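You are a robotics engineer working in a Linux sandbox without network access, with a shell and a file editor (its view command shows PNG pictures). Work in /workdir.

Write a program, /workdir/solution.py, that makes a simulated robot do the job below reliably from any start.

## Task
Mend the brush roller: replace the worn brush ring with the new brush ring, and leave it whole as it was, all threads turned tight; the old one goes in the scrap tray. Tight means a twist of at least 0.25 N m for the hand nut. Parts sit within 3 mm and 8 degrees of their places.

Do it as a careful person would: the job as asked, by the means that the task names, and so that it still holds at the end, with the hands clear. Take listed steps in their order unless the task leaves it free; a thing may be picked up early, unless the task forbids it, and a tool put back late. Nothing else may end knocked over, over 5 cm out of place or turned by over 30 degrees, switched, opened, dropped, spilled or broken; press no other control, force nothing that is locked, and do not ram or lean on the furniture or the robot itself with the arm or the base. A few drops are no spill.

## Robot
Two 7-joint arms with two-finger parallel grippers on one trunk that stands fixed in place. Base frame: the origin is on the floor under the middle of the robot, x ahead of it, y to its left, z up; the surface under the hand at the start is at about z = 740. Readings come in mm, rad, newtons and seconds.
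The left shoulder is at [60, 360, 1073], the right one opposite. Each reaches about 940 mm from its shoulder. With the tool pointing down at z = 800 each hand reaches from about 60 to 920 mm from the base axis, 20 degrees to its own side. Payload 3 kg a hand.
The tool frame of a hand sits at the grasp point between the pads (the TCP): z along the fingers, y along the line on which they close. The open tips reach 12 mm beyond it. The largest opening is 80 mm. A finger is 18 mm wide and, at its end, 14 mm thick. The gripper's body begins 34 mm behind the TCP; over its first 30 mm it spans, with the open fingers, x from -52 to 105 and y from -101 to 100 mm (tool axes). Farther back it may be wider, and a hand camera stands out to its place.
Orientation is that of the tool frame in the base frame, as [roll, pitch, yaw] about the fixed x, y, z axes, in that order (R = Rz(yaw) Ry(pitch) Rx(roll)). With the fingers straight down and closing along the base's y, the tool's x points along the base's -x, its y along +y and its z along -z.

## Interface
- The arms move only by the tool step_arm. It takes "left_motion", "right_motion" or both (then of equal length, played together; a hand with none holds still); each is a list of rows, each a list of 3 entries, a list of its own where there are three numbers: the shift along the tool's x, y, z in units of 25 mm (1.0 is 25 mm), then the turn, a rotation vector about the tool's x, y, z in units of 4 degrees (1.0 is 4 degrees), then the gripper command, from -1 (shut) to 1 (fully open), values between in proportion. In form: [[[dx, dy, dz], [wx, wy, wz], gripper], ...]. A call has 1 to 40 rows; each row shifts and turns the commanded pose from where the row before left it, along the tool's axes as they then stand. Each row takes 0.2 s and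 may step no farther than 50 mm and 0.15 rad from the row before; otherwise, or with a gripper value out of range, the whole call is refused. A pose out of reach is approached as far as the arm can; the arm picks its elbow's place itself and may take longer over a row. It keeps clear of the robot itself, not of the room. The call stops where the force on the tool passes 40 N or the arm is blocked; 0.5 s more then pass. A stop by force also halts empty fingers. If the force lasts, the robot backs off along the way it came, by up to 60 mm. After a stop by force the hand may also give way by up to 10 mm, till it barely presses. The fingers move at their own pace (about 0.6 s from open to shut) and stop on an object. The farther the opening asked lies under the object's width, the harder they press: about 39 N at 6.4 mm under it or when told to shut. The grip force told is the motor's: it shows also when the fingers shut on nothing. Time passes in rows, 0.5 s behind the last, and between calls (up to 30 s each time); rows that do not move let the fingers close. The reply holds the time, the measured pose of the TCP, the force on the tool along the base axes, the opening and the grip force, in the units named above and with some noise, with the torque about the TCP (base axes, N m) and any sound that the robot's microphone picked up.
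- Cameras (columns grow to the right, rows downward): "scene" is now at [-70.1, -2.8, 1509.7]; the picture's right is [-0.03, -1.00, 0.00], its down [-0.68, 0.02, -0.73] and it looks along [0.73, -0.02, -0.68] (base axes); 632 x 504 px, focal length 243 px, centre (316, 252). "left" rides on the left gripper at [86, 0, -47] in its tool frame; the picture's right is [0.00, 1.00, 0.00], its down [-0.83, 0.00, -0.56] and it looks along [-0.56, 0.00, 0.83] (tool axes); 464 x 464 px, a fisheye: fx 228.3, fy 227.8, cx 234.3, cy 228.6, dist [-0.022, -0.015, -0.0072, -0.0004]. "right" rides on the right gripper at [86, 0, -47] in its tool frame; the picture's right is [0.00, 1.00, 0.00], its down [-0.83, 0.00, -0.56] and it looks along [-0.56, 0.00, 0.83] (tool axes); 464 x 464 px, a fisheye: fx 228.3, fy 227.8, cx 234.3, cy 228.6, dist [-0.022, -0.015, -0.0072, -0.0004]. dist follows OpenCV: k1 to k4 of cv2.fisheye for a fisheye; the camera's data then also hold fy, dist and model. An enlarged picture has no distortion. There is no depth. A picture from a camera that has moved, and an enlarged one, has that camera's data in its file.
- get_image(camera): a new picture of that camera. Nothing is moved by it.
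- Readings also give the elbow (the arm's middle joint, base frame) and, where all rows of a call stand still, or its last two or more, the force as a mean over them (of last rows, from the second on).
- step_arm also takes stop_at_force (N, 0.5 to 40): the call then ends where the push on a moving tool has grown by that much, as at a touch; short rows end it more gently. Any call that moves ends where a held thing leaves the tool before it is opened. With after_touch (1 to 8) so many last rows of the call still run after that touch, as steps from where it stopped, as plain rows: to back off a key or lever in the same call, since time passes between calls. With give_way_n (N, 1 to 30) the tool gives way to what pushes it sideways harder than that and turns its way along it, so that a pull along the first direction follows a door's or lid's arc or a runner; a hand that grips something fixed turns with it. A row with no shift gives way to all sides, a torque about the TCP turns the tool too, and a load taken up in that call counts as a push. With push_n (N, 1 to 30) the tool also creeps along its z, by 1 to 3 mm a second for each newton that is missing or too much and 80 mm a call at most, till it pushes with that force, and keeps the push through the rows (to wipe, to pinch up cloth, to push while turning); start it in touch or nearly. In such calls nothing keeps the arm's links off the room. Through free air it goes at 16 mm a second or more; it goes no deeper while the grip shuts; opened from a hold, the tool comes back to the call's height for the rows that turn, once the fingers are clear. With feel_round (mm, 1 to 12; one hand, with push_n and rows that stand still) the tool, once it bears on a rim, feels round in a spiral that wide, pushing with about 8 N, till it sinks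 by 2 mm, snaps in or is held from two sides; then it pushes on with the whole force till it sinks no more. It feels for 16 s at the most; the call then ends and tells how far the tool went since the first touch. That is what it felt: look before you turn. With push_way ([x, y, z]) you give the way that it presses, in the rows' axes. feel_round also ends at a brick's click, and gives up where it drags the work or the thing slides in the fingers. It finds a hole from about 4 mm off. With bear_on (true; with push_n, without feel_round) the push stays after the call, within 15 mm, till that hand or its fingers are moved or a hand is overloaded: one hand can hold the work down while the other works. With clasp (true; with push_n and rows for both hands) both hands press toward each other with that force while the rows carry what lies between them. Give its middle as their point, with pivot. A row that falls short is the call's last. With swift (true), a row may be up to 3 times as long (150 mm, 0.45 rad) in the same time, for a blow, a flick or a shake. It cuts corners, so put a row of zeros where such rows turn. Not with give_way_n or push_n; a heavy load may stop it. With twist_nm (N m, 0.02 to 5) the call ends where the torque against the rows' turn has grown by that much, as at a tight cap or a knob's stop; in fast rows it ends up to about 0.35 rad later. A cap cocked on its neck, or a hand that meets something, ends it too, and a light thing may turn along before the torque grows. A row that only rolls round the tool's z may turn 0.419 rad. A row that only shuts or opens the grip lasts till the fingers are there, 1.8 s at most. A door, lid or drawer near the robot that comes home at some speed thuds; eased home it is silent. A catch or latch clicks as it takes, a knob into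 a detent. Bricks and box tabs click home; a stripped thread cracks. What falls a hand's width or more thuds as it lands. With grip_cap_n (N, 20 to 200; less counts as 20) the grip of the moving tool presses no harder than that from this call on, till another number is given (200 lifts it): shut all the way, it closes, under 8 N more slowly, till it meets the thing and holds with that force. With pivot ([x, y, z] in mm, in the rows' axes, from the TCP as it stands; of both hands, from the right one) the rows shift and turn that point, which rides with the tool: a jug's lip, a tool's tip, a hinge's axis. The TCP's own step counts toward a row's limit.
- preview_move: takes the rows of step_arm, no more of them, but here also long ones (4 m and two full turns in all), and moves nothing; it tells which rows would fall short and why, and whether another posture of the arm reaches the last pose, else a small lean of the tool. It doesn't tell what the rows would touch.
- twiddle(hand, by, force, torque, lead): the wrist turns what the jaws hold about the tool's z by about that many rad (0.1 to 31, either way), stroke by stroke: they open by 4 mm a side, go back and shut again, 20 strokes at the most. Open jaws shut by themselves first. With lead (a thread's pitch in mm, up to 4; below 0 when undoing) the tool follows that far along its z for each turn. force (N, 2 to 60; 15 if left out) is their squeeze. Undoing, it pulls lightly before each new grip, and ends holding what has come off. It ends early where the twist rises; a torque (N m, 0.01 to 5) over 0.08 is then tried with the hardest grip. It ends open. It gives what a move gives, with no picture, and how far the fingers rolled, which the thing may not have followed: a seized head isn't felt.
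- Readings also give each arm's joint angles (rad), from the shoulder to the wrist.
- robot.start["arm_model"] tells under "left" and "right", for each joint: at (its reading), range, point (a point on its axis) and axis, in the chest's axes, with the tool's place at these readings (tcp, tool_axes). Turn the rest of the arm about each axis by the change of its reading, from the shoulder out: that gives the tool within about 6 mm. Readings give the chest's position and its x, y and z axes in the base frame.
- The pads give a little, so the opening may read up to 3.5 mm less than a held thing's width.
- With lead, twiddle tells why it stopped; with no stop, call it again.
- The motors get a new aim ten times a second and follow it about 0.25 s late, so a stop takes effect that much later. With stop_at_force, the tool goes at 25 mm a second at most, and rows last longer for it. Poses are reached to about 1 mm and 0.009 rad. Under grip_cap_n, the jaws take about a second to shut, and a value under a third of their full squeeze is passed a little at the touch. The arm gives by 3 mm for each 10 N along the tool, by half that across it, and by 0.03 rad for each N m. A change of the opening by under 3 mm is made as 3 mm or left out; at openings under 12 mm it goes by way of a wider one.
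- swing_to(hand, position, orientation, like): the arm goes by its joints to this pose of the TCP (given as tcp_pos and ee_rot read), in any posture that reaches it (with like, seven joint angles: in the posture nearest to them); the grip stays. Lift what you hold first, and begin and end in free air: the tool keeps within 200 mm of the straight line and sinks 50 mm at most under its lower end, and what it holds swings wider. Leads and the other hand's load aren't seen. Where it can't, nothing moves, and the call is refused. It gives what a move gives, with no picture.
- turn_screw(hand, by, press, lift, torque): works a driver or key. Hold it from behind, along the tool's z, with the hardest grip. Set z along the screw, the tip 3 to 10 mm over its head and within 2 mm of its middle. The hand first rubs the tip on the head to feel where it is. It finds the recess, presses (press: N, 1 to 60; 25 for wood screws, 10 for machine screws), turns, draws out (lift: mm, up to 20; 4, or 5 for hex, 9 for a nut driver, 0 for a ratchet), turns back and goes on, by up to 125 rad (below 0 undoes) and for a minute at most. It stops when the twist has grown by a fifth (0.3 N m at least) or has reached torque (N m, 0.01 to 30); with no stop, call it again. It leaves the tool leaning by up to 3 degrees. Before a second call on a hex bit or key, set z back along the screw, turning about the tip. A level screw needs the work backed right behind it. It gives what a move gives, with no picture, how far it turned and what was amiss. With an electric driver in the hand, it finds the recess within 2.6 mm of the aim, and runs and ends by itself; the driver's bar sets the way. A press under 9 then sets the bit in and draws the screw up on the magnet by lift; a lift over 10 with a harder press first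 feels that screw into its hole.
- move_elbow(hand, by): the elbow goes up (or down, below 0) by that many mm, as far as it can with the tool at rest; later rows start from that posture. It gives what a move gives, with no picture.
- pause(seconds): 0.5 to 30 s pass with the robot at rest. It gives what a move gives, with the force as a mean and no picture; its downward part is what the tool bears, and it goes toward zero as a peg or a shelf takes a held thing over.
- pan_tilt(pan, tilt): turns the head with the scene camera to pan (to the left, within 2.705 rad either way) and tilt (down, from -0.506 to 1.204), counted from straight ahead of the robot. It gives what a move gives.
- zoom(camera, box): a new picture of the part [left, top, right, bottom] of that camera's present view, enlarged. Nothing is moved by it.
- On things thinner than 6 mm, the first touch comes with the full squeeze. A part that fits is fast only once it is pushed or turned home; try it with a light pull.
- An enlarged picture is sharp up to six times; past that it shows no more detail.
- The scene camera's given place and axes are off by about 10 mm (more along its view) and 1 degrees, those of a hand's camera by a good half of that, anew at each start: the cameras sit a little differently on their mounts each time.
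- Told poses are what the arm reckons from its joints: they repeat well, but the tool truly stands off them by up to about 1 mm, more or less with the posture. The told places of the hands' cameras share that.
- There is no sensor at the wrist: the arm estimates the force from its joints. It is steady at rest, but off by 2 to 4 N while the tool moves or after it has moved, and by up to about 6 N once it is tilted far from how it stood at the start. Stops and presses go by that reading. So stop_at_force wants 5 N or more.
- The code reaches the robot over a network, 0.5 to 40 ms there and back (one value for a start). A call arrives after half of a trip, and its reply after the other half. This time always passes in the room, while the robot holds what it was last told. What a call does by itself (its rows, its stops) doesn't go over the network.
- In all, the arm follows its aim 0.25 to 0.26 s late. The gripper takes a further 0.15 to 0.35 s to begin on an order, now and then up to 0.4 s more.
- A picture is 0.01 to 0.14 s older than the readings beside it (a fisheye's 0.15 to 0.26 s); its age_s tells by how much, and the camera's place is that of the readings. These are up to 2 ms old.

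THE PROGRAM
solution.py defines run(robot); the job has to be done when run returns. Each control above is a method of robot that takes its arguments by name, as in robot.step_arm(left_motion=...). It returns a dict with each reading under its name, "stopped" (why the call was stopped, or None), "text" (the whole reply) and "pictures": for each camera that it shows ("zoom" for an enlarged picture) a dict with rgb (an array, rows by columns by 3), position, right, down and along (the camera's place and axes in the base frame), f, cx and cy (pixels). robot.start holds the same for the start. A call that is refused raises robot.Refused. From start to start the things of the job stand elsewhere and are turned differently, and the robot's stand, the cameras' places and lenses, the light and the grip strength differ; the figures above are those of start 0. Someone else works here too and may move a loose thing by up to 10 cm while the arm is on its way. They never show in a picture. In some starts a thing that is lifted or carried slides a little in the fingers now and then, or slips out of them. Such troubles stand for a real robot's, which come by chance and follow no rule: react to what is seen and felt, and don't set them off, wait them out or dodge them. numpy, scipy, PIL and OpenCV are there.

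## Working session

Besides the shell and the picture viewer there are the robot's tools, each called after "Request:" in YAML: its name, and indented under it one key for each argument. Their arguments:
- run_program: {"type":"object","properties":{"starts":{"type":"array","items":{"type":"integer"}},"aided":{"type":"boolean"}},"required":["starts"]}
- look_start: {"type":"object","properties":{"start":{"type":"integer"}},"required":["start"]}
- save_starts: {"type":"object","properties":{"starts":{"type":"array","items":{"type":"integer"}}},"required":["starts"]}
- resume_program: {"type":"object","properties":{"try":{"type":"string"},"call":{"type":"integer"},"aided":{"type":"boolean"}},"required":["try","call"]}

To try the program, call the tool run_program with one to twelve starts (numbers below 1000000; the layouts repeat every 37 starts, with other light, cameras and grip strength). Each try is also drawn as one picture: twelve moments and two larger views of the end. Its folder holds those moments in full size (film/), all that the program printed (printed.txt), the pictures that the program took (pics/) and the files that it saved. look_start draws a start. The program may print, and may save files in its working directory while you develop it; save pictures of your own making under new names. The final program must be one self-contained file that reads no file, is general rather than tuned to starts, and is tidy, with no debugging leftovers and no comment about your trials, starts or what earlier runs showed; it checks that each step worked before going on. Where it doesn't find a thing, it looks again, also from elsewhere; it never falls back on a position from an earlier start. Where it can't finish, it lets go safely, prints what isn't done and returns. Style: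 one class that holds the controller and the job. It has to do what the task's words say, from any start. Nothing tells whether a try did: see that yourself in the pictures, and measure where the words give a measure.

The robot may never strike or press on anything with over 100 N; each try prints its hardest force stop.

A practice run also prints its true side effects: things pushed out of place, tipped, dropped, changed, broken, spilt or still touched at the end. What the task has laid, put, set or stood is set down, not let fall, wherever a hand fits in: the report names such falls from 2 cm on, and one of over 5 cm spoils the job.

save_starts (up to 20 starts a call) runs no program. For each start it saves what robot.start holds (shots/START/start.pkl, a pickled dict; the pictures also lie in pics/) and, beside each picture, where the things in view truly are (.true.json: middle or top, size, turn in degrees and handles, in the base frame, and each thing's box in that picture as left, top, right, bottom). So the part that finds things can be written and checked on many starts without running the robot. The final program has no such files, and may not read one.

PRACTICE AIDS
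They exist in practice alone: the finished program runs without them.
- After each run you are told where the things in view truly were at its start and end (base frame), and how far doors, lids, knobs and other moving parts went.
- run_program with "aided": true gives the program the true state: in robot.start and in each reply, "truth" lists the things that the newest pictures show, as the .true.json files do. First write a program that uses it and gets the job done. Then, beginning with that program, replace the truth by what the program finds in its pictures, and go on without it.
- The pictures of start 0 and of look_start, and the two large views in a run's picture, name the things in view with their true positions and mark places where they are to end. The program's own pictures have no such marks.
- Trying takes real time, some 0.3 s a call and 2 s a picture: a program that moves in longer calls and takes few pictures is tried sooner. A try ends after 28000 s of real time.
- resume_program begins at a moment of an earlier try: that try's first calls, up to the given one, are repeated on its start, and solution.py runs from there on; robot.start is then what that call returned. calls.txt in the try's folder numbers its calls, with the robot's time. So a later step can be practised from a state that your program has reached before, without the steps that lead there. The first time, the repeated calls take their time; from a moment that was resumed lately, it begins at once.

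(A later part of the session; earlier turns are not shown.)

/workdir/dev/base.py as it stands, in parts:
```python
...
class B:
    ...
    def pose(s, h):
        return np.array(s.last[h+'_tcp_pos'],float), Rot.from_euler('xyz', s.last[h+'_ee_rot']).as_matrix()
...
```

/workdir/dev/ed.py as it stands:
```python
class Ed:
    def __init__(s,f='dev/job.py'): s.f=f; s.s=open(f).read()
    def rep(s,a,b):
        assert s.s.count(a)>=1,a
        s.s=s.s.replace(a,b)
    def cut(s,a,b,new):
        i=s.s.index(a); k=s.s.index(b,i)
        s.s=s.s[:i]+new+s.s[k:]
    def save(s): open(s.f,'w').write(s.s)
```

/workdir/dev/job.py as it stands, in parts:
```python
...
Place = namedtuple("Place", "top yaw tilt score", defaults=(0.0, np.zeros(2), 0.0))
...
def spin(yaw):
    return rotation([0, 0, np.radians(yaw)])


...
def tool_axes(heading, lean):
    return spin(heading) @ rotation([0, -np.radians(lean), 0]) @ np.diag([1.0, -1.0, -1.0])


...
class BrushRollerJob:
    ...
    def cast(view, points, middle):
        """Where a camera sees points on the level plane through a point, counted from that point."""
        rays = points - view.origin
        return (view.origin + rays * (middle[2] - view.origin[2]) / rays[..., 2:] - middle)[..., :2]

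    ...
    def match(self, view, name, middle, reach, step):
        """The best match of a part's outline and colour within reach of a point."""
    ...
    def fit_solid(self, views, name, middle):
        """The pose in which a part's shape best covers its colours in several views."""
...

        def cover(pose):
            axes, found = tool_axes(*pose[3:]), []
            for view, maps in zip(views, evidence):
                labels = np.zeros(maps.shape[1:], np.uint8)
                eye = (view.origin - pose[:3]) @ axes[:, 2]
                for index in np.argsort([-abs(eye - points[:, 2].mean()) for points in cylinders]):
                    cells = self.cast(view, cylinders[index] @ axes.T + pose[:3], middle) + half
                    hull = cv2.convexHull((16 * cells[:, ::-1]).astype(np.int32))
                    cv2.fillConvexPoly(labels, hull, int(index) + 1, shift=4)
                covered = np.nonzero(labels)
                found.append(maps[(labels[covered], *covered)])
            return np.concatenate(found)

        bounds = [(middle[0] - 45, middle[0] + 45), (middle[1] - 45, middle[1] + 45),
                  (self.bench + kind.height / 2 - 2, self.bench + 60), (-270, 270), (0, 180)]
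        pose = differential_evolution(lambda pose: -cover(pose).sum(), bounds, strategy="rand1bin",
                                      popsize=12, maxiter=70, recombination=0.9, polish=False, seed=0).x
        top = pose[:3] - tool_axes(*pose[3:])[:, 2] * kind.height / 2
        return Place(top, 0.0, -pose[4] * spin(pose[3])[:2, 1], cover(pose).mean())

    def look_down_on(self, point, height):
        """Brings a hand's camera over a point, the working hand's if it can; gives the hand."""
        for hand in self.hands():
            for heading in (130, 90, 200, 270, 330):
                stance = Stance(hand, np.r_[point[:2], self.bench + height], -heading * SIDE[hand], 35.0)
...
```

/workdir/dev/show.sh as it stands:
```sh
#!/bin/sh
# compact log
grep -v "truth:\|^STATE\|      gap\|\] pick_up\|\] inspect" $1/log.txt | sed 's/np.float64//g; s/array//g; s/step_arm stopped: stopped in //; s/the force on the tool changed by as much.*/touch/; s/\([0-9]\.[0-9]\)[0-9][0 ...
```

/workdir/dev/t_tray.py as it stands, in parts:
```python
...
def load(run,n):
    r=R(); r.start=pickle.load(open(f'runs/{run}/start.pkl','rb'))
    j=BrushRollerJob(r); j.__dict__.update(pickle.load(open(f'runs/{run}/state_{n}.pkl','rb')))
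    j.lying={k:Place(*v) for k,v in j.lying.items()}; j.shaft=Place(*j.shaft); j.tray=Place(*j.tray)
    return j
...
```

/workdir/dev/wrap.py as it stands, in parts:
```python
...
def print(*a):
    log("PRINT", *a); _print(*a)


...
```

```bash
cd /workdir && sh dev/show.sh runs/056_start70 200 | sed -n 220,400p
```

```text
[368 t=932] examine sprocket [754.4 -56.1 751.8]
[369 t=936] sight left sprocket [754.4 -56.1 761.8] 30 xyzwt
 -> None; true (([-220., 304., 20.]), -115.0, 0)
[370 t=936] sight left upturned sprocket [754.4 -56.1 761.8] 30 xyzwt
 -> None; true (([-220., 304., 20.]), -115.0, 0)
[371 t=936] look_round left [754.4 -56.1 781.8] 89
 -> 0 views
 -> False cpu 0.7
[372 t=942] candidates left sprocket [ 238.4 -104.1 1073.9]
 -> [] cpu 1.1
[374 t=947] candidates left sprocket [ 238.4 255.9 1073.9]
 -> [] cpu 1.3
[376 t=953] candidates left sprocket [ 598.4 -104.1 1073.9]
 -> [([756.4, -60.1, 751.8]), ([756.4, -0.1, 751.8]), ([756.4, 65.9, 751.8])] cpu 1.5
[377 t=953] examine sprocket [756.4 -0.1 751.8]
[378 t=957] sight left sprocket [756.4 -0.1 761.8] 30 xyzwt
 -> None; true (([-220., 304., 20.]), -115.0, 0)
[379 t=957] sight left upturned sprocket [756.4 -0.1 761.8] 30 xyzwt
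 -> None; true (([-220., 304., 20.]), -115.0, 0)
[380 t=957] look_round left [756.4 -0.1 781.8] 89
 -> 0 views
 -> False cpu 0.7
[380 t=957] examine sprocket [756.4 65.9 751.8]
 -> False cpu 0.1
[381 t=961] candidates left sprocket [ 598.4 255.9 1073.9]
 -> [] cpu 1.3
[383 t=968] candidates left sprocket [ 418.4 -284.1 1073.9]
 -> [] cpu 1.2
[385 t=975] candidates left sprocket [ 418.4 435.9 1073.9]
 -> [([520.4, 445.9, 751.8])] cpu 1.3
[386 t=975] examine sprocket [520.4 445.9 751.8]
[389 t=988] sight left sprocket [520.4 445.9 761.8] 30 xyzwt
 -> None; true (([-220., 304., 20.]), -115.0, 0)
[390 t=988] sight left upturned sprocket [520.4 445.9 761.8] 30 xyzwt
 -> None; true (([-220., 304., 20.]), -115.0, 0)
[391 t=988] look_round left [520.4 445.9 781.8] 89
 -> 0 views
 -> False cpu 0.7
[394 t=1001] candidates left sprocket [ 238.4 -284.1 1073.9]
 -> [] cpu 1.3
[397 t=1014] candidates left sprocket [ 238.4 435.9 1073.9]
 -> [] cpu 1.2
[400 t=1023] candidates right sprocket [ 598.4 -284.1 1073.9]
 -> [] cpu 1.3
[403 t=1033] candidates left sprocket [ 598.4 435.9 1073.9]
 -> [] cpu 1.2
[406 t=1045] candidates right sprocket [ 778.4 -104.1 1073.9]
 -> [([758.4, -62.1, 751.8]), ([784.4, 53.9, 751.8])] cpu 1.3
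[407 t=1045] examine sprocket [784.4 53.9 751.8]
 -> False cpu 0.1
[409 t=1058] candidates right sprocket [ 778.4 -284.1 1073.9]
 -> [([ 948.4, -414.1, 751.8]), ([ 608.4, -394.1, 751.8]), ([ 608.4, -454.1, 751.8]), ([ 948.4, -354.1, 751.8])] cpu 1.3
[410 t=1058] examine sprocket [ 948.4 -414.1 751.8]
 -> False cpu 0.3
[410 t=1058] examine sprocket [ 608.4 -394.1 751.8]
[412 t=1065] sight right sprocket [ 608.4 -394.1 761.8] 30 xyzwt
 -> None; true (([-220., 304., 20.]), -115.0, 0)
[413 t=1065] sight right upturned sprocket [ 608.4 -394.1 761.8] 30 xyzwt
 -> None; true (([-220., 304., 20.]), -115.0, 0)
[414 t=1065] look_round right [ 608.4 -394.1 781.8] 89
 -> 8 views
[443 t=1119] fit_solid sprocket [ 608.4 -394.1 761.8]
 -> Place(top=([ 590.3, -421.9, 750. ]), yaw=0.0, tilt=([-90.4, 16.1]), score=(-1.0)) cpu 4.2
 -> False cpu 5.4
[443 t=1119] examine sprocket [ 608.4 -454.1 751.8]
[446 t=1130] sight right sprocket [ 608.4 -454.1 761.8] 30 xyzwt
 -> None; true (([-220., 304., 20.]), -115.0, 0)
[447 t=1130] sight right upturned sprocket [ 608.4 -454.1 761.8] 30 xyzwt
 -> None; true (([-220., 304., 20.]), -115.0, 0)
[448 t=1130] look_round right [ 608.4 -454.1 781.8] 89
 -> 7 views
[473 t=1178] fit_solid sprocket [ 608.4 -454.1 761.8]
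 -> Place(top=([ 594.1, -488.2, 750.1]), yaw=0.0, tilt=([-93.1, 12.4]), score=(-1.0)) cpu 5.2
 -> False cpu 6.4
[473 t=1178] examine sprocket [ 948.4 -354.1 751.8]
[477 t=1198] sight right sprocket [ 948.4 -354.1 761.8] 30 xyzwt
 -> None; true (([-220., 304., 20.]), -115.0, 0)
[478 t=1198] sight right upturned sprocket [ 948.4 -354.1 761.8] 30 xyzwt
 -> None; true (([-220., 304., 20.]), -115.0, 0)
[479 t=1198] look_round right [ 948.4 -354.1 781.8] 89
 -> 0 views
 -> False cpu 0.8
[482 t=1214] candidates left sprocket [ 778.4 435.9 1073.9]
 -> [] cpu 1.3
[485 t=1225] candidates right sprocket [ 418.4 -464.1 1073.9]
 -> [] cpu 1.3
[488 t=1234] candidates left sprocket [ 418.4 615.9 1073.9]
 -> [] cpu 1.4
[491 t=1244] candidates right sprocket [ 238.4 -464.1 1073.9]
 -> [] cpu 1.3
[494 t=1252] candidates left sprocket [ 238.4 615.9 1073.9]
 -> [] cpu 1.3
[497 t=1263] candidates right sprocket [ 598.4 -464.1 1073.9]
 -> [] cpu 1.3
[500 t=1273] candidates left sprocket [ 598.4 615.9 1073.9]
 -> [([428.4, 741.9, 751.8]), ([768.4, 737.9, 751.8])] cpu 1.2
[501 t=1273] examine sprocket [428.4 741.9 751.8]
[502 t=1277] sight left sprocket [428.4 741.9 761.8] 30 xyzwt
 -> None; true (([-220., 304., 20.]), -115.0, 0)
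[503 t=1277] sight left upturned sprocket [428.4 741.9 761.8] 30 xyzwt
 -> None; true (([-220., 304., 20.]), -115.0, 0)
[504 t=1277] look_round left [428.4 741.9 781.8] 89
 -> 2 views
[511 t=1292] fit_solid sprocket [428.4 741.9 761.8]
 -> Place(top=([405.9, 754.6, 751.8]), yaw=0.0, tilt=([-43. , 66.4]), score=(-1.0)) cpu 2.6
 -> False cpu 3.3
[511 t=1292] examine sprocket [768.4 737.9 751.8]
 -> False cpu 0.1
[514 t=1309] candidates right sprocket [ 778.4 -464.1 1073.9]
 -> [([ 944.4, -574.1, 751.8]), ([ 608.4, -572.1, 751.8])] cpu 1.4
[515 t=1309] examine sprocket [ 944.4 -574.1 751.8]
 -> False cpu 0.2
[515 t=1309] examine sprocket [ 608.4 -572.1 751.8]
[516 t=1313] sight right sprocket [ 608.4 -572.1 761.8] 30 xyzwt
 -> None; true (([-220., 304., 20.]), -115.0, 0)
[517 t=1313] sight right upturned sprocket [ 608.4 -572.1 761.8] 30 xyzwt
 -> None; true (([-220., 304., 20.]), -115.0, 0)
[518 t=1313] look_round right [ 608.4 -572.1 781.8] 89
 -> 0 views
 -> False cpu 0.7
[520 t=1323] candidates left sprocket [ 418.4 795.9 1073.9]
 -> [([588.4, 709.9, 751.8])] cpu 1.4
[521 t=1323] examine sprocket [588.4 709.9 751.8]
[522 t=1327] sight left sprocket [588.4 709.9 761.8] 30 xyzwt
 -> None; true (([-220., 304., 20.]), -115.0, 0)
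[523 t=1327] sight left upturned sprocket [588.4 709.9 761.8] 30 xyzwt
 -> None; true (([-220., 304., 20.]), -115.0, 0)
[524 t=1327] look_round left [588.4 709.9 781.8] 89
 -> 0 views
 -> False cpu 0.7
[526 t=1337] candidates right sprocket [ 238.4 -644.1 1073.9]
 -> [] cpu 1.3
[529 t=1348] candidates left sprocket [ 238.4 795.9 1073.9]
 -> [] cpu 1.3
[531 t=1353] candidates left sprocket [ 598.4 795.9 1073.9]
 -> [] cpu 1.2
[533 t=1360] candidates left sprocket [ 418.4 975.9 1073.9]
 -> [([ 560.4, 1145.9, 751.8])] cpu 1.2
[534 t=1360] examine sprocket [ 560.4 1145.9 751.8]
 -> False cpu 0.3
[535 t=1366] candidates left sprocket [ 238.4 975.9 1073.9]
 -> [] cpu 1.3
[537 t=1374] candidates left sprocket [ 598.4 975.9 1073.9]
 -> [([428.4, 851.9, 751.8])] cpu 1.2
[538 t=1374] examine sprocket [428.4 851.9 751.8]
[540 t=1384] sight left sprocket [428.4 851.9 761.8] 30 xyzwt
 -> None; true (([-220., 304., 20.]), -115.0, 0)
[541 t=1384] sight left upturned sprocket [428.4 851.9 761.8] 30 xyzwt
 -> None; true (([-220., 304., 20.]), -115.0, 0)
[542 t=1384] look_round left [428.4 851.9 781.8] 89
 -> 4 views
[557 t=1414] fit_solid sprocket [428.4 851.9 761.8]
 -> Place(top=([413.5, 858.9, 750.4]), yaw=0.0, tilt=([-69.2, 54.3]), score=(-1.0)) cpu 2.5
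 -> False cpu 3.3
 search TROUBLE the sprocket is nowhere to be seen
PRINT trying again: the sprocket is nowhere to be seen
[558 t=1419] search sprocket [ 418.4 75.9 1073.9]
[560 t=1427] candidates left sprocket [ 418.4 75.9 1073.9]
 -> [] cpu 1.2
[562 t=1431] candidates left sprocket [ 238.4 75.9 1073.9]
 -> [] cpu 1.1
[564 t=1435] candidates left sprocket [ 418.4 -104.1 1073.9]
 -> [] cpu 1.3
[566 t=1440] candidates left sprocket [ 418.4 255.9 1073.9]
 -> [] cpu 1.3
[568 t=1444] candidates left sprocket [ 598.4 75.9 1073.9]
 -> [([754.4, -58.1, 751.8])] cpu 1.4
[569 t=1444] examine sprocket [754.4 -58.1 751.8]
[570 t=1449] sight left sprocket [754.4 -58.1 761.8] 30 xyzwt
 -> None; true (([-220., 304., 20.]), -115.0, 0)
[571 t=1449] sight left upturned sprocket [754.4 -58.1 761.8] 30 xyzwt
 -> None; true (([-220., 304., 20.]), -115.0, 0)
[572 t=1449] look_round left [754.4 -58.1 781.8] 89
 -> 0 views
 -> False cpu 0.7
[573 t=1454] candidates left sprocket [ 238.4 -104.1 1073.9]
 -> [] cpu 1.3
[575 t=1460] candidates left sprocket [ 238.4 255.9 1073.9]
 -> [] cpu 1.3
[577 t=1466] candidates left sprocket [ 598.4 -104.1 1073.9]
 -> [([754.4, -60.1, 751.8]), ([754.4, -0.1, 751.8]), ([754.4, 63.9, 751.8])] cpu 1.3
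```

```bash
cd /workdir && sh dev/show.sh runs/056_start70 220 > /tmp/l70.txt; grep -n "PRINT" /tmp/l70.txt; grep -n -B6 -A22 "^ -> True" /tmp/l70.txt | sed -n 60,200p
```

```text
38:PRINT trying again: the sprocket slipped out of the fingers
183:PRINT trying again: the sprocket slipped out of the fingers
208:PRINT trying again: the sprocket slipped out of the fingers
375:PRINT trying again: the sprocket is nowhere to be seen
534:PRINT trying again: the sprocket is nowhere to be seen
609:PRINT trying again: the upturned sprocket was missed by the jaws
679:PRINT trying again: the sprocket was missed by the jaws
734:PRINT trying again: the sprocket was missed by the jaws
806:PRINT trying again: the sprocket was missed by the jaws
888:PRINT give_up_on
899:PRINT END 1401 calls, clock 3367.8 cpu 266
--
595-[835 t=2108] sight right upturned sprocket [ 766.4 -116.1 761.8] 30 xyzwt
596- -> None; true (([-220., 304., 20.]), -115.0, 0)
597-[836 t=2108] look_round right [ 766.4 -116.1 781.8] 89
598- -> 4 views
599-[851 t=2139] fit_solid sprocket [ 766.4 -116.1 761.8]
600- -> Place(top=([774.9, -68.8, 792.9]), yaw=0.0, tilt=([-108. , 96.9]), score=(0.9)) cpu 1.2
601: -> True cpu 2.3
602-[851 t=2139] stand_up upturned sprocket
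603-[851 t=2139] grasp upturned sprocket right 228.0 -34.9 -34.9
604-[859 t=2164] check_neighbours [767.3 -77.4 809.3]
605-[862 t=2181] sight left worn ring [ 773.7 -278.9 777.8]
606- -> [ 773. -279.3 777.8] yaw -11.3 tilt [0. 0.] score 0.26 ERR [-1. -2.3 1.8] yawerr -8.3 truetilt 0 cpu 0.3 share 0.59
607- grasp TROUBLE the upturned sprocket was missed by the jaws
608- stand_up TROUBLE the upturned sprocket was missed by the jaws
609-PRINT trying again: the upturned sprocket was missed by the jaws
610-[864 t=2183] search sprocket [767.3 -77.4 809.3]
611-[865 t=2184] candidates left sprocket [767.3 -77.4 809.3]
612- -> [([777.3, -51.4, 751.8]), ([ 901.3, -135.4, 751.8])] cpu 0.8
613-[866 t=2184] examine sprocket [777.3 -51.4 751.8]
614-[867 t=2186] sight left sprocket [777.3 -51.4 761.8] 30 xyzwt
615- -> None; true (([-220., 304., 20.]), -115.0, 0)
616-[868 t=2186] sight left upturned sprocket [777.3 -51.4 761.8] 30 xyzwt
617- -> None; true (([-220., 304., 20.]), -115.0, 0)
618-[869 t=2186] look_round left [777.3 -51.4 781.8] 89
619- -> 0 views
620- -> False cpu 0.5
621-[869 t=2186] examine sprocket [ 901.3 -135.4 751.8]
622- -> False cpu 0.1
623-[870 t=2190] candidates left sprocket [587.3 -77.4 809.3]
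--
665-[966 t=2387] sight right upturned sprocket [ 757.3 -125.4 761.8] 30 xyzwt
666- -> None; true (([-220., 304., 20.]), -115.0, 0)
667-[967 t=2387] look_round right [ 757.3 -125.4 781.8] 89
668- -> 4 views
669-[982 t=2418] fit_solid sprocket [ 757.3 -125.4 761.8]
670- -> Place(top=([763.9, -85. , 808.3]), yaw=0.0, tilt=([ 26.8, -30.5]), score=(0.9)) cpu 2.2
671: -> True cpu 2.9
672-[982 t=2418] stand_up sprocket
673-[982 t=2418] grasp sprocket right 401.3 40.6 40.6
674-[991 t=2449] check_neighbours [763.9 -85. 808.3]
675-[993 t=2455] sight right worn ring [ 773.7 -278.9 777.8]
676- -> [ 773. -277.4 777.8] yaw -3.3 tilt [0. 0.] score 0.94 ERR [-1. -0.4 1.8] yawerr -0.3 truetilt 0 cpu 0.4 share 0.62
677- grasp TROUBLE the sprocket was missed by the jaws
678- stand_up TROUBLE the sprocket was missed by the jaws
679-PRINT trying again: the sprocket was missed by the jaws
680-[995 t=2457] search sprocket [763.9 -85. 808.3]
681-[996 t=2458] candidates right sprocket [763.9 -85. 808.3]
682- -> [([779.9, -49. , 751.8])] cpu 1.1
683-[997 t=2458] examine sprocket [779.9 -49. 751.8]
684-[999 t=2472] sight left sprocket [779.9 -49. 761.8] 30 xyzwt
685- -> None; true (([-220., 304., 20.]), -115.0, 0)
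686-[1000 t=2472] sight left upturned sprocket [779.9 -49. 761.8] 30 xyzwt
687- -> None; true (([-220., 304., 20.]), -115.0, 0)
688-[1001 t=2472] look_round left [779.9 -49. 781.8] 89
689- -> 0 views
690- -> False cpu 0.6
691-[1002 t=2476] candidates left sprocket [583.9 -85. 808.3]
692- -> [([747.9, -47. , 751.8])] cpu 1.1
693-[1003 t=2476] examine sprocket [747.9 -47. 751.8]
--
722-[1057 t=2599] sight right upturned sprocket [ 753.9 -129. 761.8] 30 xyzwt
723- -> None; true (([-220., 304., 20.]), -115.0, 0)
724-[1058 t=2599] look_round right [ 753.9 -129. 781.8] 89
725- -> 4 views
726-[1073 t=2630] fit_solid sprocket [ 753.9 -129. 761.8]
727- -> Place(top=([771.4, -90.9, 808.5]), yaw=0.0, tilt=([ 37.5, -16.8]), score=(0.9)) cpu 1.8
728: -> True cpu 2.5
729-[1073 t=2630] stand_up sprocket
730-[1073 t=2630] grasp sprocket right 65.8 41.1 41.1
731-[1080 t=2645] check_neighbours [771.4 -90.9 808.5]
732- grasp TROUBLE the sprocket was missed by the jaws
733- stand_up TROUBLE the sprocket was missed by the jaws
734-PRINT trying again: the sprocket was missed by the jaws
735-[1082 t=2649] search sprocket [771.4 -90.9 808.5]
736-[1085 t=2664] candidates left sprocket [591.4 -90.9 808.5]
737- -> [([753.4, -46.9, 751.8])] cpu 1.1
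738-[1086 t=2664] examine sprocket [753.4 -46.9 751.8]
739-[1087 t=2668] sight left sprocket [753.4 -46.9 761.8] 30 xyzwt
740- -> None; true (([-220., 304., 20.]), -115.0, 0)
741-[1088 t=2668] sight left upturned sprocket [753.4 -46.9 761.8] 30 xyzwt
742- -> None; true (([-220., 304., 20.]), -115.0, 0)
743-[1089 t=2668] look_round left [753.4 -46.9 781.8] 89
744- -> 0 views
745- -> False cpu 0.6
746-[1091 t=2682] candidates right sprocket [ 771.4 -270.9 808.5]
747- -> [([ 937.4, -396.9, 751.8]), ([ 601.4, -378.9, 751.8]), ([ 601.4, -440.9, 751.8])] cpu 1.1
748-[1092 t=2682] examine sprocket [ 937.4 -396.9 751.8]
749-[1094 t=2695] sight right sprocket [ 937.4 -396.9 761.8] 30 xyzwt
750- -> None; true (([-220., 304., 20.]), -115.0, 0)
--
792-[1206 t=2921] sight right upturned sprocket [ 761.4 -122.9 761.8] 30 xyzwt
793- -> None; true (([-220., 304., 20.]), -115.0, 0)
794-[1207 t=2921] look_round right [ 761.4 -122.9 781.8] 89
795- -> 4 views
796-[1222 t=2952] fit_solid sprocket [ 761.4 -122.9 761.8]
797- -> Place(top=([772.5, -83.6, 808.2]), yaw=0.0, tilt=([ 31.1, -19.6]), score=(0.9)) cpu 2.1
798: -> True cpu 2.8
799-[1222 t=2952] stand_up sprocket
800-[1222 t=2952] grasp sprocket right 237.8 -36.7 -36.7
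801-[1231 t=2978] check_neighbours [772.5 -83.6 808.2]
802-[1234 t=2995] sight left worn ring [ 773.7 -278.9 777.8]
803- -> None; true (([ 774., -277., 776.]), -93.0, 0)
804- grasp TROUBLE the sprocket was missed by the jaws
805- stand_up TROUBLE the sprocket was missed by the jaws
806-PRINT trying again: the sprocket was missed by the jaws
807-[1237 t=2998] search worn ring [ 773.7 -278.9 777.8]
808-[1240 t=3012] candidates right worn ring [ 773.7 -278.9 777.8]
809- -> [([ 774.7, -278.9, 773.8]), ([ 774.7, -279.9, 773.8]), ([ 943.7, -400.9, 757.8]), ([ 603.7, -402.9, 757.8])] cpu 0.9
810-[1241 t=3012] examine worn ring [ 774.7 -278.9 773.8]
811-[1243 t=3016] sight right worn ring [ 774.7 -278.9 773.8] 30 xyzwt
812- -> [ 773.5 -279.4 774.4] yaw -3.6 tilt [ 0.6 -0.1] score 1.07 ERR [-0.5 -2.4 -1.6] yawerr -0.6 truetilt 0 cpu 0.4 share 0.69
813-[1244 t=3016] sight right upturned worn ring [ 774.7 -278.9 773.8] 30 xyzwt
814- -> [ 773.7 -278.5 776.6] yaw -4.6 tilt [ 3.3 14.1] score 0.58 ERR [-0.3 -1.5 0.6] yawerr -1.6 truetilt 0 cpu 0.3 share 0.49
815: -> True cpu 0.8
816-[1246 t=3019] search sprocket [772.5 -83.6 808.2]
817-[1249 t=3033] candidates right sprocket [772.5 -83.6 808.2]
818- -> [([790.5, -41.6, 751.8])] cpu 1.0
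819-[1250 t=3033] examine sprocket [790.5 -41.6 751.8]
820-[1251 t=3035] sight right sprocket [790.5 -41.6 761.8] 30 xyzwt
821- -> None; true (([-220., 304., 20.]), -115.0, 0)
822-[1252 t=3035] sight right upturned sprocket [790.5 -41.6 761.8] 30 xyzwt
823- -> None; true (([-220., 304., 20.]), -115.0, 0)
824-[1253 t=3035] look_round right [790.5 -41.6 781.8] 89
825- -> 0 views
826- -> False cpu 0.6
827-[1255 t=3049] candidates left sprocket [592.5 -83.6 808.2]
828- -> [([750.5, -41.6, 751.8])] cpu 1.0
829-[1256 t=3049] examine sprocket [750.5 -41.6 751.8]
830-[1257 t=3054] sight left sprocket [750.5 -41.6 761.8] 30 xyzwt
831- -> None; true (([-220., 304., 20.]), -115.0, 0)
832-[1258 t=3054] sight left upturned sprocket [750.5 -41.6 761.8] 30 xyzwt
833- -> None; true (([-220., 304., 20.]), -115.0, 0)
834-[1259 t=3054] look_round left [750.5 -41.6 781.8] 89
835- -> 0 views
836- -> False cpu 0.5
837-[1261 t=3068] candidates right sprocket [ 772.5 -263.6 808.2]
--
876-[1370 t=3284] sight right upturned sprocket [ 762.5 -125.6 761.8] 30 xyzwt
877- -> None; true (([-220., 304., 20.]), -115.0, 0)
878-[1371 t=3284] look_round right [ 762.5 -125.6 781.8] 89
```

```bash
cd /workdir && sed -n 1436,1470p dev/job.py; ls runs/056_start70; cat runs/056_start70/printed.txt | tail -30; cat dev/wrap.py | head -150
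```

```text
        try:
            while steps:
                self.attempt(*steps[0][1:])
                steps.pop(0)
            print("done: the roller has its new ring and the worn one is in the scrap tray")
        except (Trouble, self.robot.Refused) as trouble:
            print(f"stopped, as {trouble}; not done:", ", ".join(step[0] for step in steps))
        finally:
            self.let_go()


def run(robot):
    BrushRollerJob(robot).run()
calls.txt
film
film.png
log.txt
pics
printed.txt
solution.py
start.pkl
state_113.pkl
state_132.pkl
state_152.pkl
state_156.pkl
state_216.pkl
state_254.pkl
state_273.pkl
state_292.pkl
state_31.pkl
state_312.pkl
state_51.pkl
state_74.pkl
state_94.pkl
trying again: the sprocket slipped out of the fingers
trying again: the sprocket slipped out of the fingers
trying again: the sprocket slipped out of the fingers
trying again: the sprocket is nowhere to be seen
trying again: the sprocket is nowhere to be seen
trying again: the upturned sprocket was missed by the jaws
trying again: the sprocket was missed by the jaws
trying again: the sprocket was missed by the jaws
trying again: the sprocket was missed by the jaws
 give_up_on
    self.lose(name, near, how)
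    ~~~~~~~~~^^^^^^^^^^^^^^^^^
  File "solution.py", line 329, in lose
    raise Trouble(f"the {name} {how}")
          ~~~~~~~^^^^^^^^^^^^^^^^^^^^^
  File "solution.py", line 1585, in _count
    if _seen[text] > (1 if "nut is not seen in its place" in text else 3): raise KeyboardInterrupt(text)
                                                                           ^^^^^^^^^^^^^^^^^^^^^^^^^^^^^
KeyboardInterrupt: the sprocket was missed by the jaws

END 1401 calls, clock 3367.8 cpu 266


# ---------------------------------------------------------------- dev logging (not in the final file)
import time, traceback, pickle
np.set_printoptions(precision=1, suppress=True)
_LOG = []
_print = print


def log(*a):
    _LOG.append(" ".join(str(x) for x in a))


def print(*a):
    log("PRINT", *a); _print(*a)


TN = {"top ring": "brush ring", "new ring": "brush ring", "worn ring": "worn brush ring", "shaft": "brush roller"}


class Proxy:
    def __init__(s, robot):
        s._r = robot; s.start = robot.start; s.Refused = robot.Refused; s.n = 0; s.truth = robot.start.get("truth"); s.clock = 0; s.pic = None

    def __getattr__(s, k):
        f = getattr(s._r, k)

        def call(**kw):
            r = f(**kw); s.n += 1
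            s.clock = r.get("clock", s.clock)
            if r.get("truth"): s.truth = r["truth"]
            if "left the tool" in (r.get("stopped") or ""): log("   SLIP at", r["left_tcp_pos"], r["right_tcp_pos"], r["left_finger_gap"], r["right_finger_gap"])
            if "feel_round" in kw: log("   FEEL", [l for l in r["text"].split("\n") if "felt" in l or "feel" in l or "touch" in l], r["left_tcp_pos"], r["right_tcp_pos"])
            if r.get("stopped"): log(f"   [{s.n} t={s.clock:.0f}] {k} stopped: {r['stopped']}")
            for line in r.get("text", "").split("\n"):
                if "sound" in line.lower() or "heard" in line.lower(): log(f"   [{s.n}] {line}")
            return r
        return call


def true_near(robot, name, top):
    best = None
    for t in robot.truth or []:
        if t["name"].startswith(TN.get(name.removeprefix(UPTURNED), name.removeprefix(UPTURNED))) and "centre" in t:
            c = np.array(t["centre"], float) + [0, 0, KINDS[name].height / 2]
            if best is None or np.linalg.norm(c - top) < np.linalg.norm(best[0] - top): best = (c, t.get("yaw"), t.get("tilt"))
    return best


_VIEW = [None]
_close_up = BrushRollerJob.close_up


def close_up(self, *a):
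    _VIEW[0] = _close_up(self, *a)
    return _VIEW[0]


BrushRollerJob.close_up = close_up


def share(self, name, r):
    k = KINDS[name]
    if not k.colour: return ""
    s = self.colour_share(_VIEW[0], r.top, 60, 1.0, k.colour, k.band)
    return f"share {s[60, 60]:.2f}"


def logged(name):
    f = getattr(BrushRollerJob, name)

    def g(self, *a, **k):
        t0 = time.process_time()
        log(f"[{self.robot.n} t={self.robot.clock:.0f}] {name}", *[x for x in a if not isinstance(x, (View, Place, list))])
        try:
            r = f(self, *a, **k)
        except Trouble as e:
            log(f"      {name} TROUBLE {e}"); raise
        if name in ("calibrate",) and r is not None: log("      ->", r, "mount", self.mount_error[a[0]] * [1, 1, 1, 57.3, 57.3, 57.3], "true", true_near(self.robot, a[1], r))
        if name == "fit_mount": log("      ->", r)
        if name == "look_round": log("      ->", len(r), "views")
        if name == "sight":
            tr = true_near(self.robot, a[1], a[2] if r is None else r.top)
            if r is None: log("      -> None; true", tr)
            else: log(f"      -> {r.top} yaw {r.yaw:.1f} tilt {r.tilt} score {r.score:.2f}", "" if tr is None else f"ERR {r.top - tr[0]} yawerr {wrap(r.yaw - (tr[1] or 0) - 90, KINDS[a[1]].period):.1f} truetilt {tr[2]}", f"cpu {time.process_time() - t0:.1f}", share(self, a[1], r))
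        if name in ("meeting", "fit_solid", "examine", "candidates"): log("      ->", r, f"cpu {time.process_time() - t0:.1f}")
        if name == "look_for_tray": log("      ->", self.tray, [(t["top"], t["yaw"]) for t in self.robot.truth or [] if t["name"] == "scrap tray" and "top" in t])
        if name in ("search", "find_on_shaft", "examine"): log("      truth:", [(t["name"], t.get("centre"), t.get("tilt")) for t in self.robot.truth or [] if t["name"] == TN.get(a[0], a[0])])
        if name == "grasp": log("      gap", [self.gap(h) for h in SIDE])
        return r
    g.__name__ = name
    setattr(BrushRollerJob, name, g)


for _n in "calibrate sight grasp set_down take_off scrap put_on inspect measure_shaft survey search find_on_shaft unscrew screw_on slide_on line_up turn_over meeting stand_up fit_solid examine candidates park pick_up look_for_tray check_neighbours fit_mount look_round get_bearings drag_clear calibrate_on_bench".split():
    if hasattr(BrushRollerJob, _n): logged(_n)


_move = BrushRollerJob.move


def move(self, goal, *a, **k):
    ok = _move(self, goal, *a, **k)
    if not ok and not self.reading["stopped"]:
        s = self.stance(goal.hand)
        log("   SHORT", goal, a, k, "at", s.point, round(s.heading, 1), round(s.lean, 1), "joints", self.reading[goal.hand + "_joint angles"], self.reading["text"].split("\n")[:2])
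    return ok


BrushRollerJob.move = move
RESUME = None
_attempt = BrushRollerJob.attempt


def attempt(self, step, *a, **k):
    state = {x: y for x, y in self.__dict__.items() if x != "robot"}
    state["lying"] = {n: tuple(p) for n, p in self.lying.items()}
    for x in ("shaft", "tray"): state[x] = tuple(state[x] or ())
    state["held"] = {}
    state["reading"] = {x: y for x, y in self.reading.items() if x != "pictures"}
    if step.__name__ != "get_bearings":
        log(f"STATE {self.robot.n} {step.__name__} {a}")
        if not _SAVED: pickle.dump(self.robot.start, open("start.pkl", "wb")); _SAVED.append(1)
        pickle.dump(state, open(f"state_{self.robot.n}.pkl", "wb"))
    return _attempt(self, step, *a, **k)


_SAVED = []
BrushRollerJob.attempt = attempt
_seen = {}
_init = Trouble.__init__


def _count(self, text):
    _init(self, text)
    _seen[text] = _seen.get(text, 0) + 1
    if _seen[text] > (1 if "nut is not seen in its place" in text else 3): raise KeyboardInterrupt(text)


Trouble.__init__ = _count


def resumed(p, run, n):
    p.start = pickle.load(open(f"/workdir/runs/{run}/start.pkl", "rb")); p.n = n
    j = BrushRollerJob(p)
    j.__dict__.update(pickle.load(open(f"/workdir/runs/{run}/state_{n}.pkl", "rb")))
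    j.lying = {k: Place(*v) for k, v in j.lying.items()}; j.shaft = Place(*j.shaft); j.tray = Place(*j.tray)
    return j
```

```bash
cd /workdir && ls runs/056_start70/pics | sed -n 1,5p; ls runs/056_start70/pics | wc -l; ls runs/056_start70/pics | grep png | grep -E "^(8[3-5][0-9])_" ; sed -n 835,852p runs/056_start70/calls.txt | cut -c1-150
```

```text
000_left.json
000_left.png
000_right.json
000_right.png
000_scene.json
812
831_zoom.png
833_zoom.png
836_zoom.png
838_zoom.png
841_zoom.png
842_zoom.png
846_zoom.png
849_zoom.png
852_zoom.png
856_zoom.png
859_zoom.png
835 2108.4 s zoom
836 2108.7 s zoom
837 2111.0 s step_arm
838 2116.9 s step_arm
839 2119.2 s step_arm
840 2119.3 s zoom
841 2121.2 s step_arm
842 2123.2 s step_arm
843 2124.7 s step_arm
844 2124.7 s zoom
845 2126.6 s step_arm
846 2133.2 s step_arm
847 2135.5 s step_arm
848 2135.5 s zoom
849 2137.3 s step_arm
850 2139.2 s step_arm
851 2139.2 s zoom
852 2142.1 s step_arm
```

View /workdir/runs/056_start70/film.png

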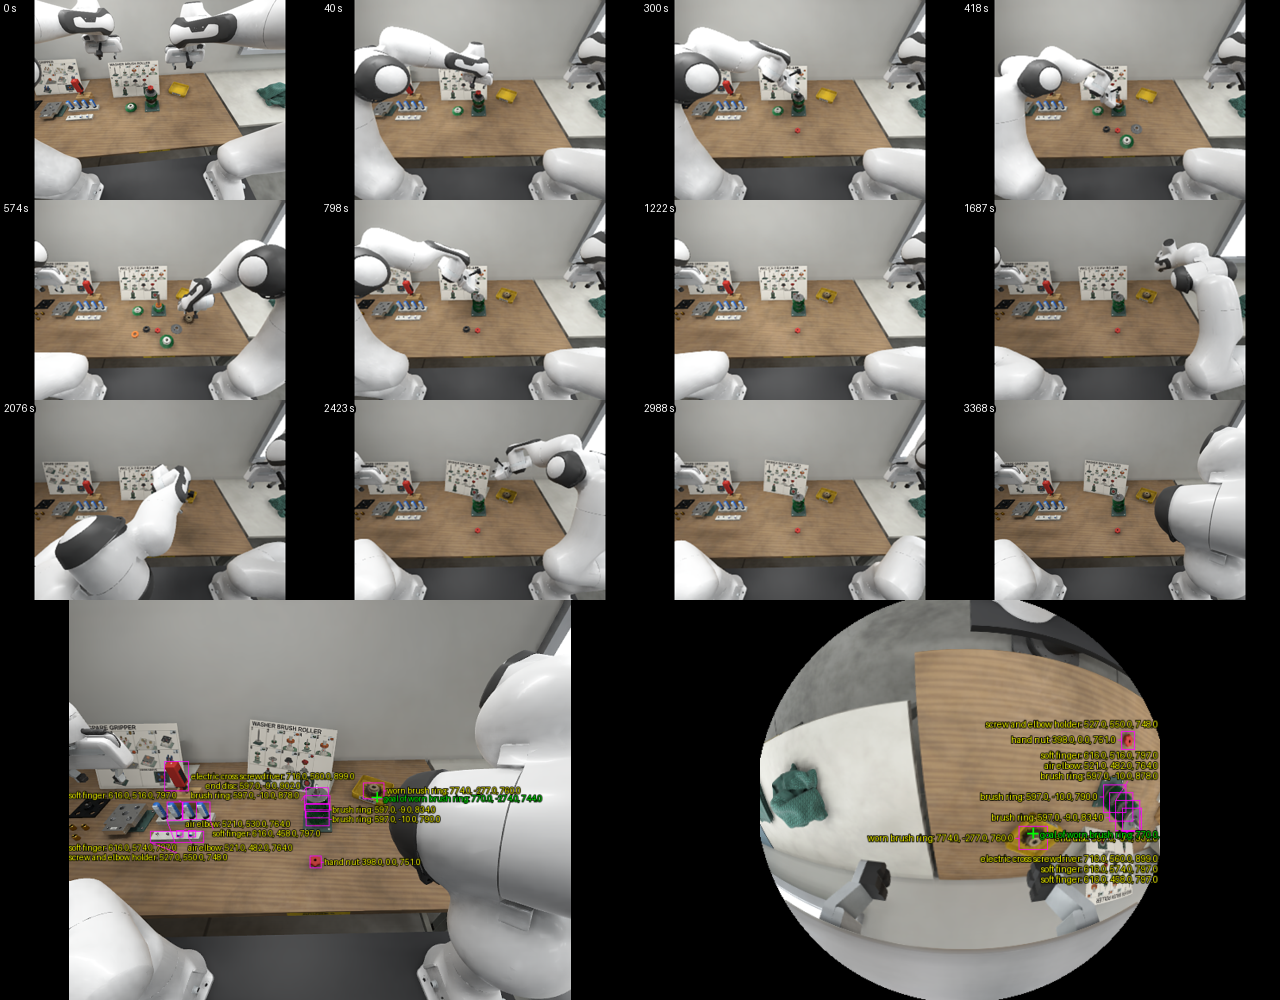

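```bash
cd /workdir && grep -A1 "fit_solid" runs/0[4-5]*/log.txt | grep -v "^--" | sed 's/np.float64//g; s/array//g' | cut -c1-210 | paste - - | awk '{$1=$1};1' | sed 's/runs\/[0-9]*_start[0-9]*\/log.txt- / /' | cut -c1-230 | head -120; cat dev/t_tray.py
```

```text
runs/046_start24/log.txt:[122 t=537] fit_solid hand nut [ 537.9 1025.6 762.8]  -> Place(top=([ 528.4, 1023.3, 755.4]), yaw=0.0, tilt=([ 6.2, -103.1]), score=(0.47916067835584936)) cpu 3.2
runs/047_start33/log.txt:[146 t=446] fit_solid top ring [426.5 27.4 771.9]  -> Place(top=([427.5, 29.8, 784.1]), yaw=0.0, tilt=([-13.6, 2.7]), score=(0.910770717923932)) cpu 6.0
runs/047_start33/log.txt:[195 t=546] fit_solid top ring [443.3 14.8 771.9]  -> Place(top=([436.9, 11.4, 744.4]), yaw=0.0, tilt=([ 85.3, -144. ]), score=(0.8846435368174499)) cpu 5.2
runs/047_start33/log.txt:[248 t=666] fit_solid top ring [426.9 25.8 771.9]  -> Place(top=([428.5, 26.3, 783.1]), yaw=0.0, tilt=([-7.9, 4.5]), score=(0.899245582688108)) cpu 3.2
runs/047_start33/log.txt:[329 t=820] fit_solid top ring [428.3 25.2 771.9]  -> Place(top=([427.9, 26.8, 783.3]), yaw=0.0, tilt=([-9.5, 4.3]), score=(0.9102564102564102)) cpu 3.7
runs/047_start33/log.txt:[378 t=914] fit_solid top ring [440. 6. 771.9]  -> Place(top=([441.2, 8.6, 783.2]), yaw=0.0, tilt=([-7. , 11.3]), score=(0.8930593836131295)) cpu 3.3
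runs/047_start33/log.txt:[430 t=1029] fit_solid top ring [412. 21.2 771.9]  -> Place(top=([410.7, 14.6, 743.6]), yaw=0.0, tilt=([163.9, -46. ]), score=(0.8907315186384954)) cpu 3.8
runs/047_start33/log.txt:[480 t=1136] fit_solid top ring [425.9 15.2 771.9]  -> Place(top=([426.5, 16.4, 783.5]), yaw=0.0, tilt=([-8.1, 8.4]), score=(0.8948105189481051)) cpu 3.3
runs/056_start70/log.txt:[443 t=1119] fit_solid sprocket [ 608.4 -394.1 761.8]  -> Place(top=([ 590.3, -421.9, 750. ]), yaw=0.0, tilt=([-90.4, 16.1]), score=(-1.0)) cpu 4.2
runs/056_start70/log.txt:[473 t=1178] fit_solid sprocket [ 608.4 -454.1 761.8]  -> Place(top=([ 594.1, -488.2, 750.1]), yaw=0.0, tilt=([-93.1, 12.4]), score=(-1.0)) cpu 5.2
runs/056_start70/log.txt:[511 t=1292] fit_solid sprocket [428.4 741.9 761.8]  -> Place(top=([405.9, 754.6, 751.8]), yaw=0.0, tilt=([-43. , 66.4]), score=(-1.0)) cpu 2.6
runs/056_start70/log.txt:[557 t=1414] fit_solid sprocket [428.4 851.9 761.8]  -> Place(top=([413.5, 858.9, 750.4]), yaw=0.0, tilt=([-69.2, 54.3]), score=(-1.0)) cpu 2.5
runs/056_start70/log.txt:[637 t=1614] fit_solid sprocket [ 608.4 -396.1 761.8]  -> Place(top=([ 578. , -416.9, 749.8]), yaw=0.0, tilt=([-88.4, 20.8]), score=(-1.0)) cpu 3.1
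runs/056_start70/log.txt:[667 t=1672] fit_solid sprocket [ 624.4 -454.1 761.8]  -> Place(top=([ 592.1, -486.6, 749.3]), yaw=0.0, tilt=([-91.8, 21.5]), score=(-1.0)) cpu 4.4
runs/056_start70/log.txt:[705 t=1792] fit_solid sprocket [428.4 739.9 761.8]  -> Place(top=([393. , 730. , 750.7]), yaw=0.0, tilt=([-46.4, 72.1]), score=(-1.0)) cpu 2.1
runs/056_start70/log.txt:[751 t=1910] fit_solid sprocket [428.4 851.9 761.8]  -> Place(top=([398.2, 883.5, 750.9]), yaw=0.0, tilt=([-73.7, 41.1]), score=(-1.0)) cpu 2.4
runs/056_start70/log.txt:[830 t=2088] fit_solid sprocket [ 428.4 -158.1 761.8]  -> Place(top=([ 388.3, -124.5, 748.4]), yaw=0.0, tilt=([98.7, 5.8]), score=(-1.0)) cpu 3.2
runs/056_start70/log.txt:[851 t=2139] fit_solid sprocket [ 766.4 -116.1 761.8]  -> Place(top=([774.9, -68.8, 792.9]), yaw=0.0, tilt=([-108. , 96.9]), score=(0.9615944666909355)) cpu 1.2
runs/056_start70/log.txt:[911 t=2262] fit_solid sprocket [ 417.3 -201.4 761.8]  -> Place(top=([ 374.8, -173.2, 750.8]), yaw=0.0, tilt=([90.6, 10.4]), score=(-0.8725490196078431)) cpu 2.5
runs/056_start70/log.txt:[961 t=2365] fit_solid sprocket [ 417.3 -133.4 761.8]  -> Place(top=([ 386.9, -102.7, 748.4]), yaw=0.0, tilt=([100.5, 2.5]), score=(-1.0)) cpu 4.5
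runs/056_start70/log.txt:[982 t=2418] fit_solid sprocket [ 757.3 -125.4 761.8]  -> Place(top=([763.9, -85. , 808.3]), yaw=0.0, tilt=([ 26.8, -30.5]), score=(0.9217382349912471)) cpu 2.2
runs/056_start70/log.txt:[1052 t=2577] fit_solid sprocket [ 413.9 -141. 761.8]  -> Place(top=([ 379.8, -106.4, 748. ]), yaw=0.0, tilt=([94. , 38.3]), score=(-1.0)) cpu 4.4
runs/056_start70/log.txt:[1073 t=2630] fit_solid sprocket [ 753.9 -129. 761.8]  -> Place(top=([771.4, -90.9, 808.5]), yaw=0.0, tilt=([ 37.5, -16.8]), score=(0.9153564505707517)) cpu 1.8
runs/056_start70/log.txt:[1130 t=2762] fit_solid sprocket [ 601.4 -378.9 761.8]  -> Place(top=([ 561.4, -401.2, 750.7]), yaw=0.0, tilt=([-89.4, 19.8]), score=(-1.0)) cpu 3.4
runs/056_start70/log.txt:[1156 t=2813] fit_solid sprocket [ 601.4 -440.9 761.8]  -> Place(top=([ 584.1, -466.2, 749.8]), yaw=0.0, tilt=([-89.5, 13.4]), score=(-1.0)) cpu 3.3
runs/056_start70/log.txt:[1200 t=2899] fit_solid sprocket [ 421.4 -146.9 761.8]  -> Place(top=([ 378.7, -116.3, 748.5]), yaw=0.0, tilt=([99.3, 17.8]), score=(-1.0)) cpu 4.1
runs/056_start70/log.txt:[1222 t=2952] fit_solid sprocket [ 761.4 -122.9 761.8]  -> Place(top=([772.5, -83.6, 808.2]), yaw=0.0, tilt=([ 31.1, -19.6]), score=(0.9077659795960857)) cpu 2.1
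runs/056_start70/log.txt:[1295 t=3128] fit_solid sprocket [ 602.5 -375.6 761.8]  -> Place(top=([ 571.2, -405.9, 748.9]), yaw=0.0, tilt=([-94.3, 16. ]), score=(-1.0)) cpu 2.8
runs/056_start70/log.txt:[1321 t=3178] fit_solid sprocket [ 618.5 -433.6 761.8]  -> Place(top=([ 598.7, -463.2, 751. ]), yaw=0.0, tilt=([-90.1, 15.8]), score=(-1.0)) cpu 3.3
runs/056_start70/log.txt:[1365 t=3264] fit_solid sprocket [ 422.5 -141.6 761.8]  -> Place(top=([ 398. , -106.9, 749. ]), yaw=0.0, tilt=([100. , 11.5]), score=(-1.0)) cpu 3.2
runs/056_start70/log.txt:[1386 t=3315] fit_solid sprocket [ 762.5 -125.6 761.8]  -> Place(top=([775. , -86.1, 805.1]), yaw=0.0, tilt=([ 33.3, -29.8]), score=(0.8368989620843041)) cpu 1.7
import sys, pickle, numpy as np
sys.path.insert(0,'dev')
from job import *
np.set_printoptions(precision=0, suppress=True)
class R: pass
def load(run,n):
    r=R(); r.start=pickle.load(open(f'runs/{run}/start.pkl','rb'))
    j=BrushRollerJob(r); j.__dict__.update(pickle.load(open(f'runs/{run}/state_{n}.pkl','rb')))
    j.lying={k:Place(*v) for k,v in j.lying.items()}; j.shaft=Place(*j.shaft); j.tray=Place(*j.tray)
    return j
if __name__=="__main__":
  for run,n,tray in (("053_start45",144,Place(np.array([851.1,-93.5,745.1]),120)),("053_start39",153,Place(np.array([651.9,-267.3,743.3]),126))):
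    j=load(run,n); print(run,'tray',j.tray, j.shaft.top)
    j.tray=tray
    c=j.clutter[apart(j.clutter,tray.top)<260]; print('clutter near',len(c)); print(np.column_stack([c[:,:2]-tray.top[:2],c[:,3]-740])[:60].T)
    for lean in LEANS:
        row=[]
        for heading in range(75,401,15):
            s=j.grip_stance('right','worn ring',tray.top+up(32),heading,lean)
            ob=j.obstacles('worn ring'); cl=j.clearance(j.hand_balls(s,63),ob)
            row.append(f"{cl:3.0f}"+("*" if j.can_take(s,63,'worn ring',6) else "r" if j.posture(s) is None else "h" if j.posture(at_height(s,1002)) is None else " "))
        print(lean,' '.join(row))
```

```bash
cd /workdir && cp dev/job.py dev/job_v9.py && cat > /tmp/e1.py <<'E'
import sys; sys.path.insert(0,'dev')
from ed import Ed
e=Ed()
e.cut('''        def cover(pose):''','''        bounds = [(middle[0] - 45''','''        def painted(pose):
            axes = tool_axes(*pose[3:])
            for view, maps in zip(views, evidence):
                labels = np.zeros(maps.shape[1:], np.uint8)
                eye = (view.origin - pose[:3]) @ axes[:, 2]
                for index in np.argsort([-abs(eye - points[:, 2].mean()) for points in cylinders]):
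                    cells = self.cast(view, cylinders[index] @ axes.T + pose[:3], middle) + half
                    hull = cv2.convexHull((16 * cells[:, ::-1]).astype(np.int32))
                    cv2.fillConvexPoly(labels, hull, int(index) + 1, shift=4)
                yield labels, maps

        def cover(pose):
            return np.concatenate([maps[(labels[labels > 0], *np.nonzero(labels))]
                                   for labels, maps in painted(pose)])

''')
e.rep('''        top = pose[:3] - tool_axes(*pose[3:])[:, 2] * kind.height / 2
        return Place(top, 0.0, -pose[4] * spin(pose[3])[:2, 1], cover(pose).mean())
''','''        top = pose[:3] - tool_axes(*pose[3:])[:, 2] * kind.height / 2
        widest = kind.solid.index(max(kind.solid)) + 1
        around = np.concatenate([maps[widest, (cv2.dilate(labels, np.ones((31, 31))) > 0) & (labels == 0)]
                                 for labels, maps in painted(pose)])
        self.around = np.mean(around > 0)
        return Place(top, 0.0, -pose[4] * spin(pose[3])[:2, 1], cover(pose).mean())
''')
e.save()
E
python /tmp/e1.py && cat > dev/t_solid.py <<'E'
import sys, re, glob, json, os, pickle, numpy as np
sys.path.insert(0,'dev')
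from job import *
from t_tray import load
from PIL import Image
from multiprocessing import Pool
np.set_printoptions(precision=1, suppress=True)
def cases():
    for log in sorted(glob.glob('runs/*/log.txt')):
        run=log.split('/')[1]; state=None; L=open(log).read().split('\n')
        if not os.path.exists(f'runs/{run}/start.pkl'): continue
        for i,l in enumerate(L):
            if l.startswith('STATE'): state=int(l.split()[1])
            m=re.match(r'\[(\d+) t=\d+\] look_round (\w+)',l)
            if m: first,hand=int(m[1]),m[2]
            m=re.match(r'\[(\d+) t=\d+\] fit_solid (.*) \[(.*)\]',l)
            if m and 'score=np.float64(-' not in L[i+1]: yield run,state,first,int(m[1]),hand,m[2],np.array(m[3].split(),float),L[i+1]
def one(c):
    run,state,first,last,hand,name,top,old=c
    try:
        j=load(run,state)
        calls=[int(l.split()[0]) for l in open(f'runs/{run}/calls.txt') if l.strip().endswith('zoom')]
        pics=sorted(glob.glob(f'runs/{run}/pics/*_zoom.png'),key=lambda p:int(os.path.basename(p).split('_')[0]))
        if len(calls)!=len(pics): return f'{run} mismatch {len(calls)} {len(pics)}'
        views=[]
        for n,p in zip(calls,pics):
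            if first<n<=last:
                d=json.load(open(p[:-4]+'.json')); d={k:np.array(v) if isinstance(v,list) else v for k,v in d.items()}; d['rgb']=np.array(Image.open(p))[...,:3]
                views.append(j.view(hand,d))
        r=j.fit_solid(views[::len(views)//4+1],name,top)
        return f'{run} {last} {name} {r.top} tilt {r.tilt} score {r.score:.2f} around {getattr(j,"around",-1):.2f}   old {old[-30:]}'
    except Exception as e: return f'{run} {e!r}'
if __name__=='__main__':
    with Pool(6) as p:
        for s in p.imap(one,list(cases())): print(s)
E
cat runs/056_start70/pics/846_zoom.json | head -c 600; echo; OMP_NUM_THREADS=1 python dev/t_solid.py
```

```text
{"position": [469.0, -110.1, 930.3], "right": [0.7645, -0.6446, 0.0028], "down": [-0.6255, -0.7407, 0.2454], "along": [-0.1562, -0.1893, -0.9694], "f": 338.3, "cx": 230.1, "cy": 187.0, "age_s": 0.253}Traceback (most recent call last):
  File "/workdir/dev/t_solid.py", line 35, in <module>
    for s in p.imap(one,list(cases())): print(s)
                        ~~~~^^^^^^^^^
  File "/workdir/dev/t_solid.py", line 17, in cases
    if m and 'score=np.float64(-' not in L[i+1]: yield run,state,first,int(m[1]),hand,m[2],np.array(m[3].split(),float),L[i+1]
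                                                                 ^^^^^
UnboundLocalError: cannot access local variable 'first' where it is not associated with a value
```

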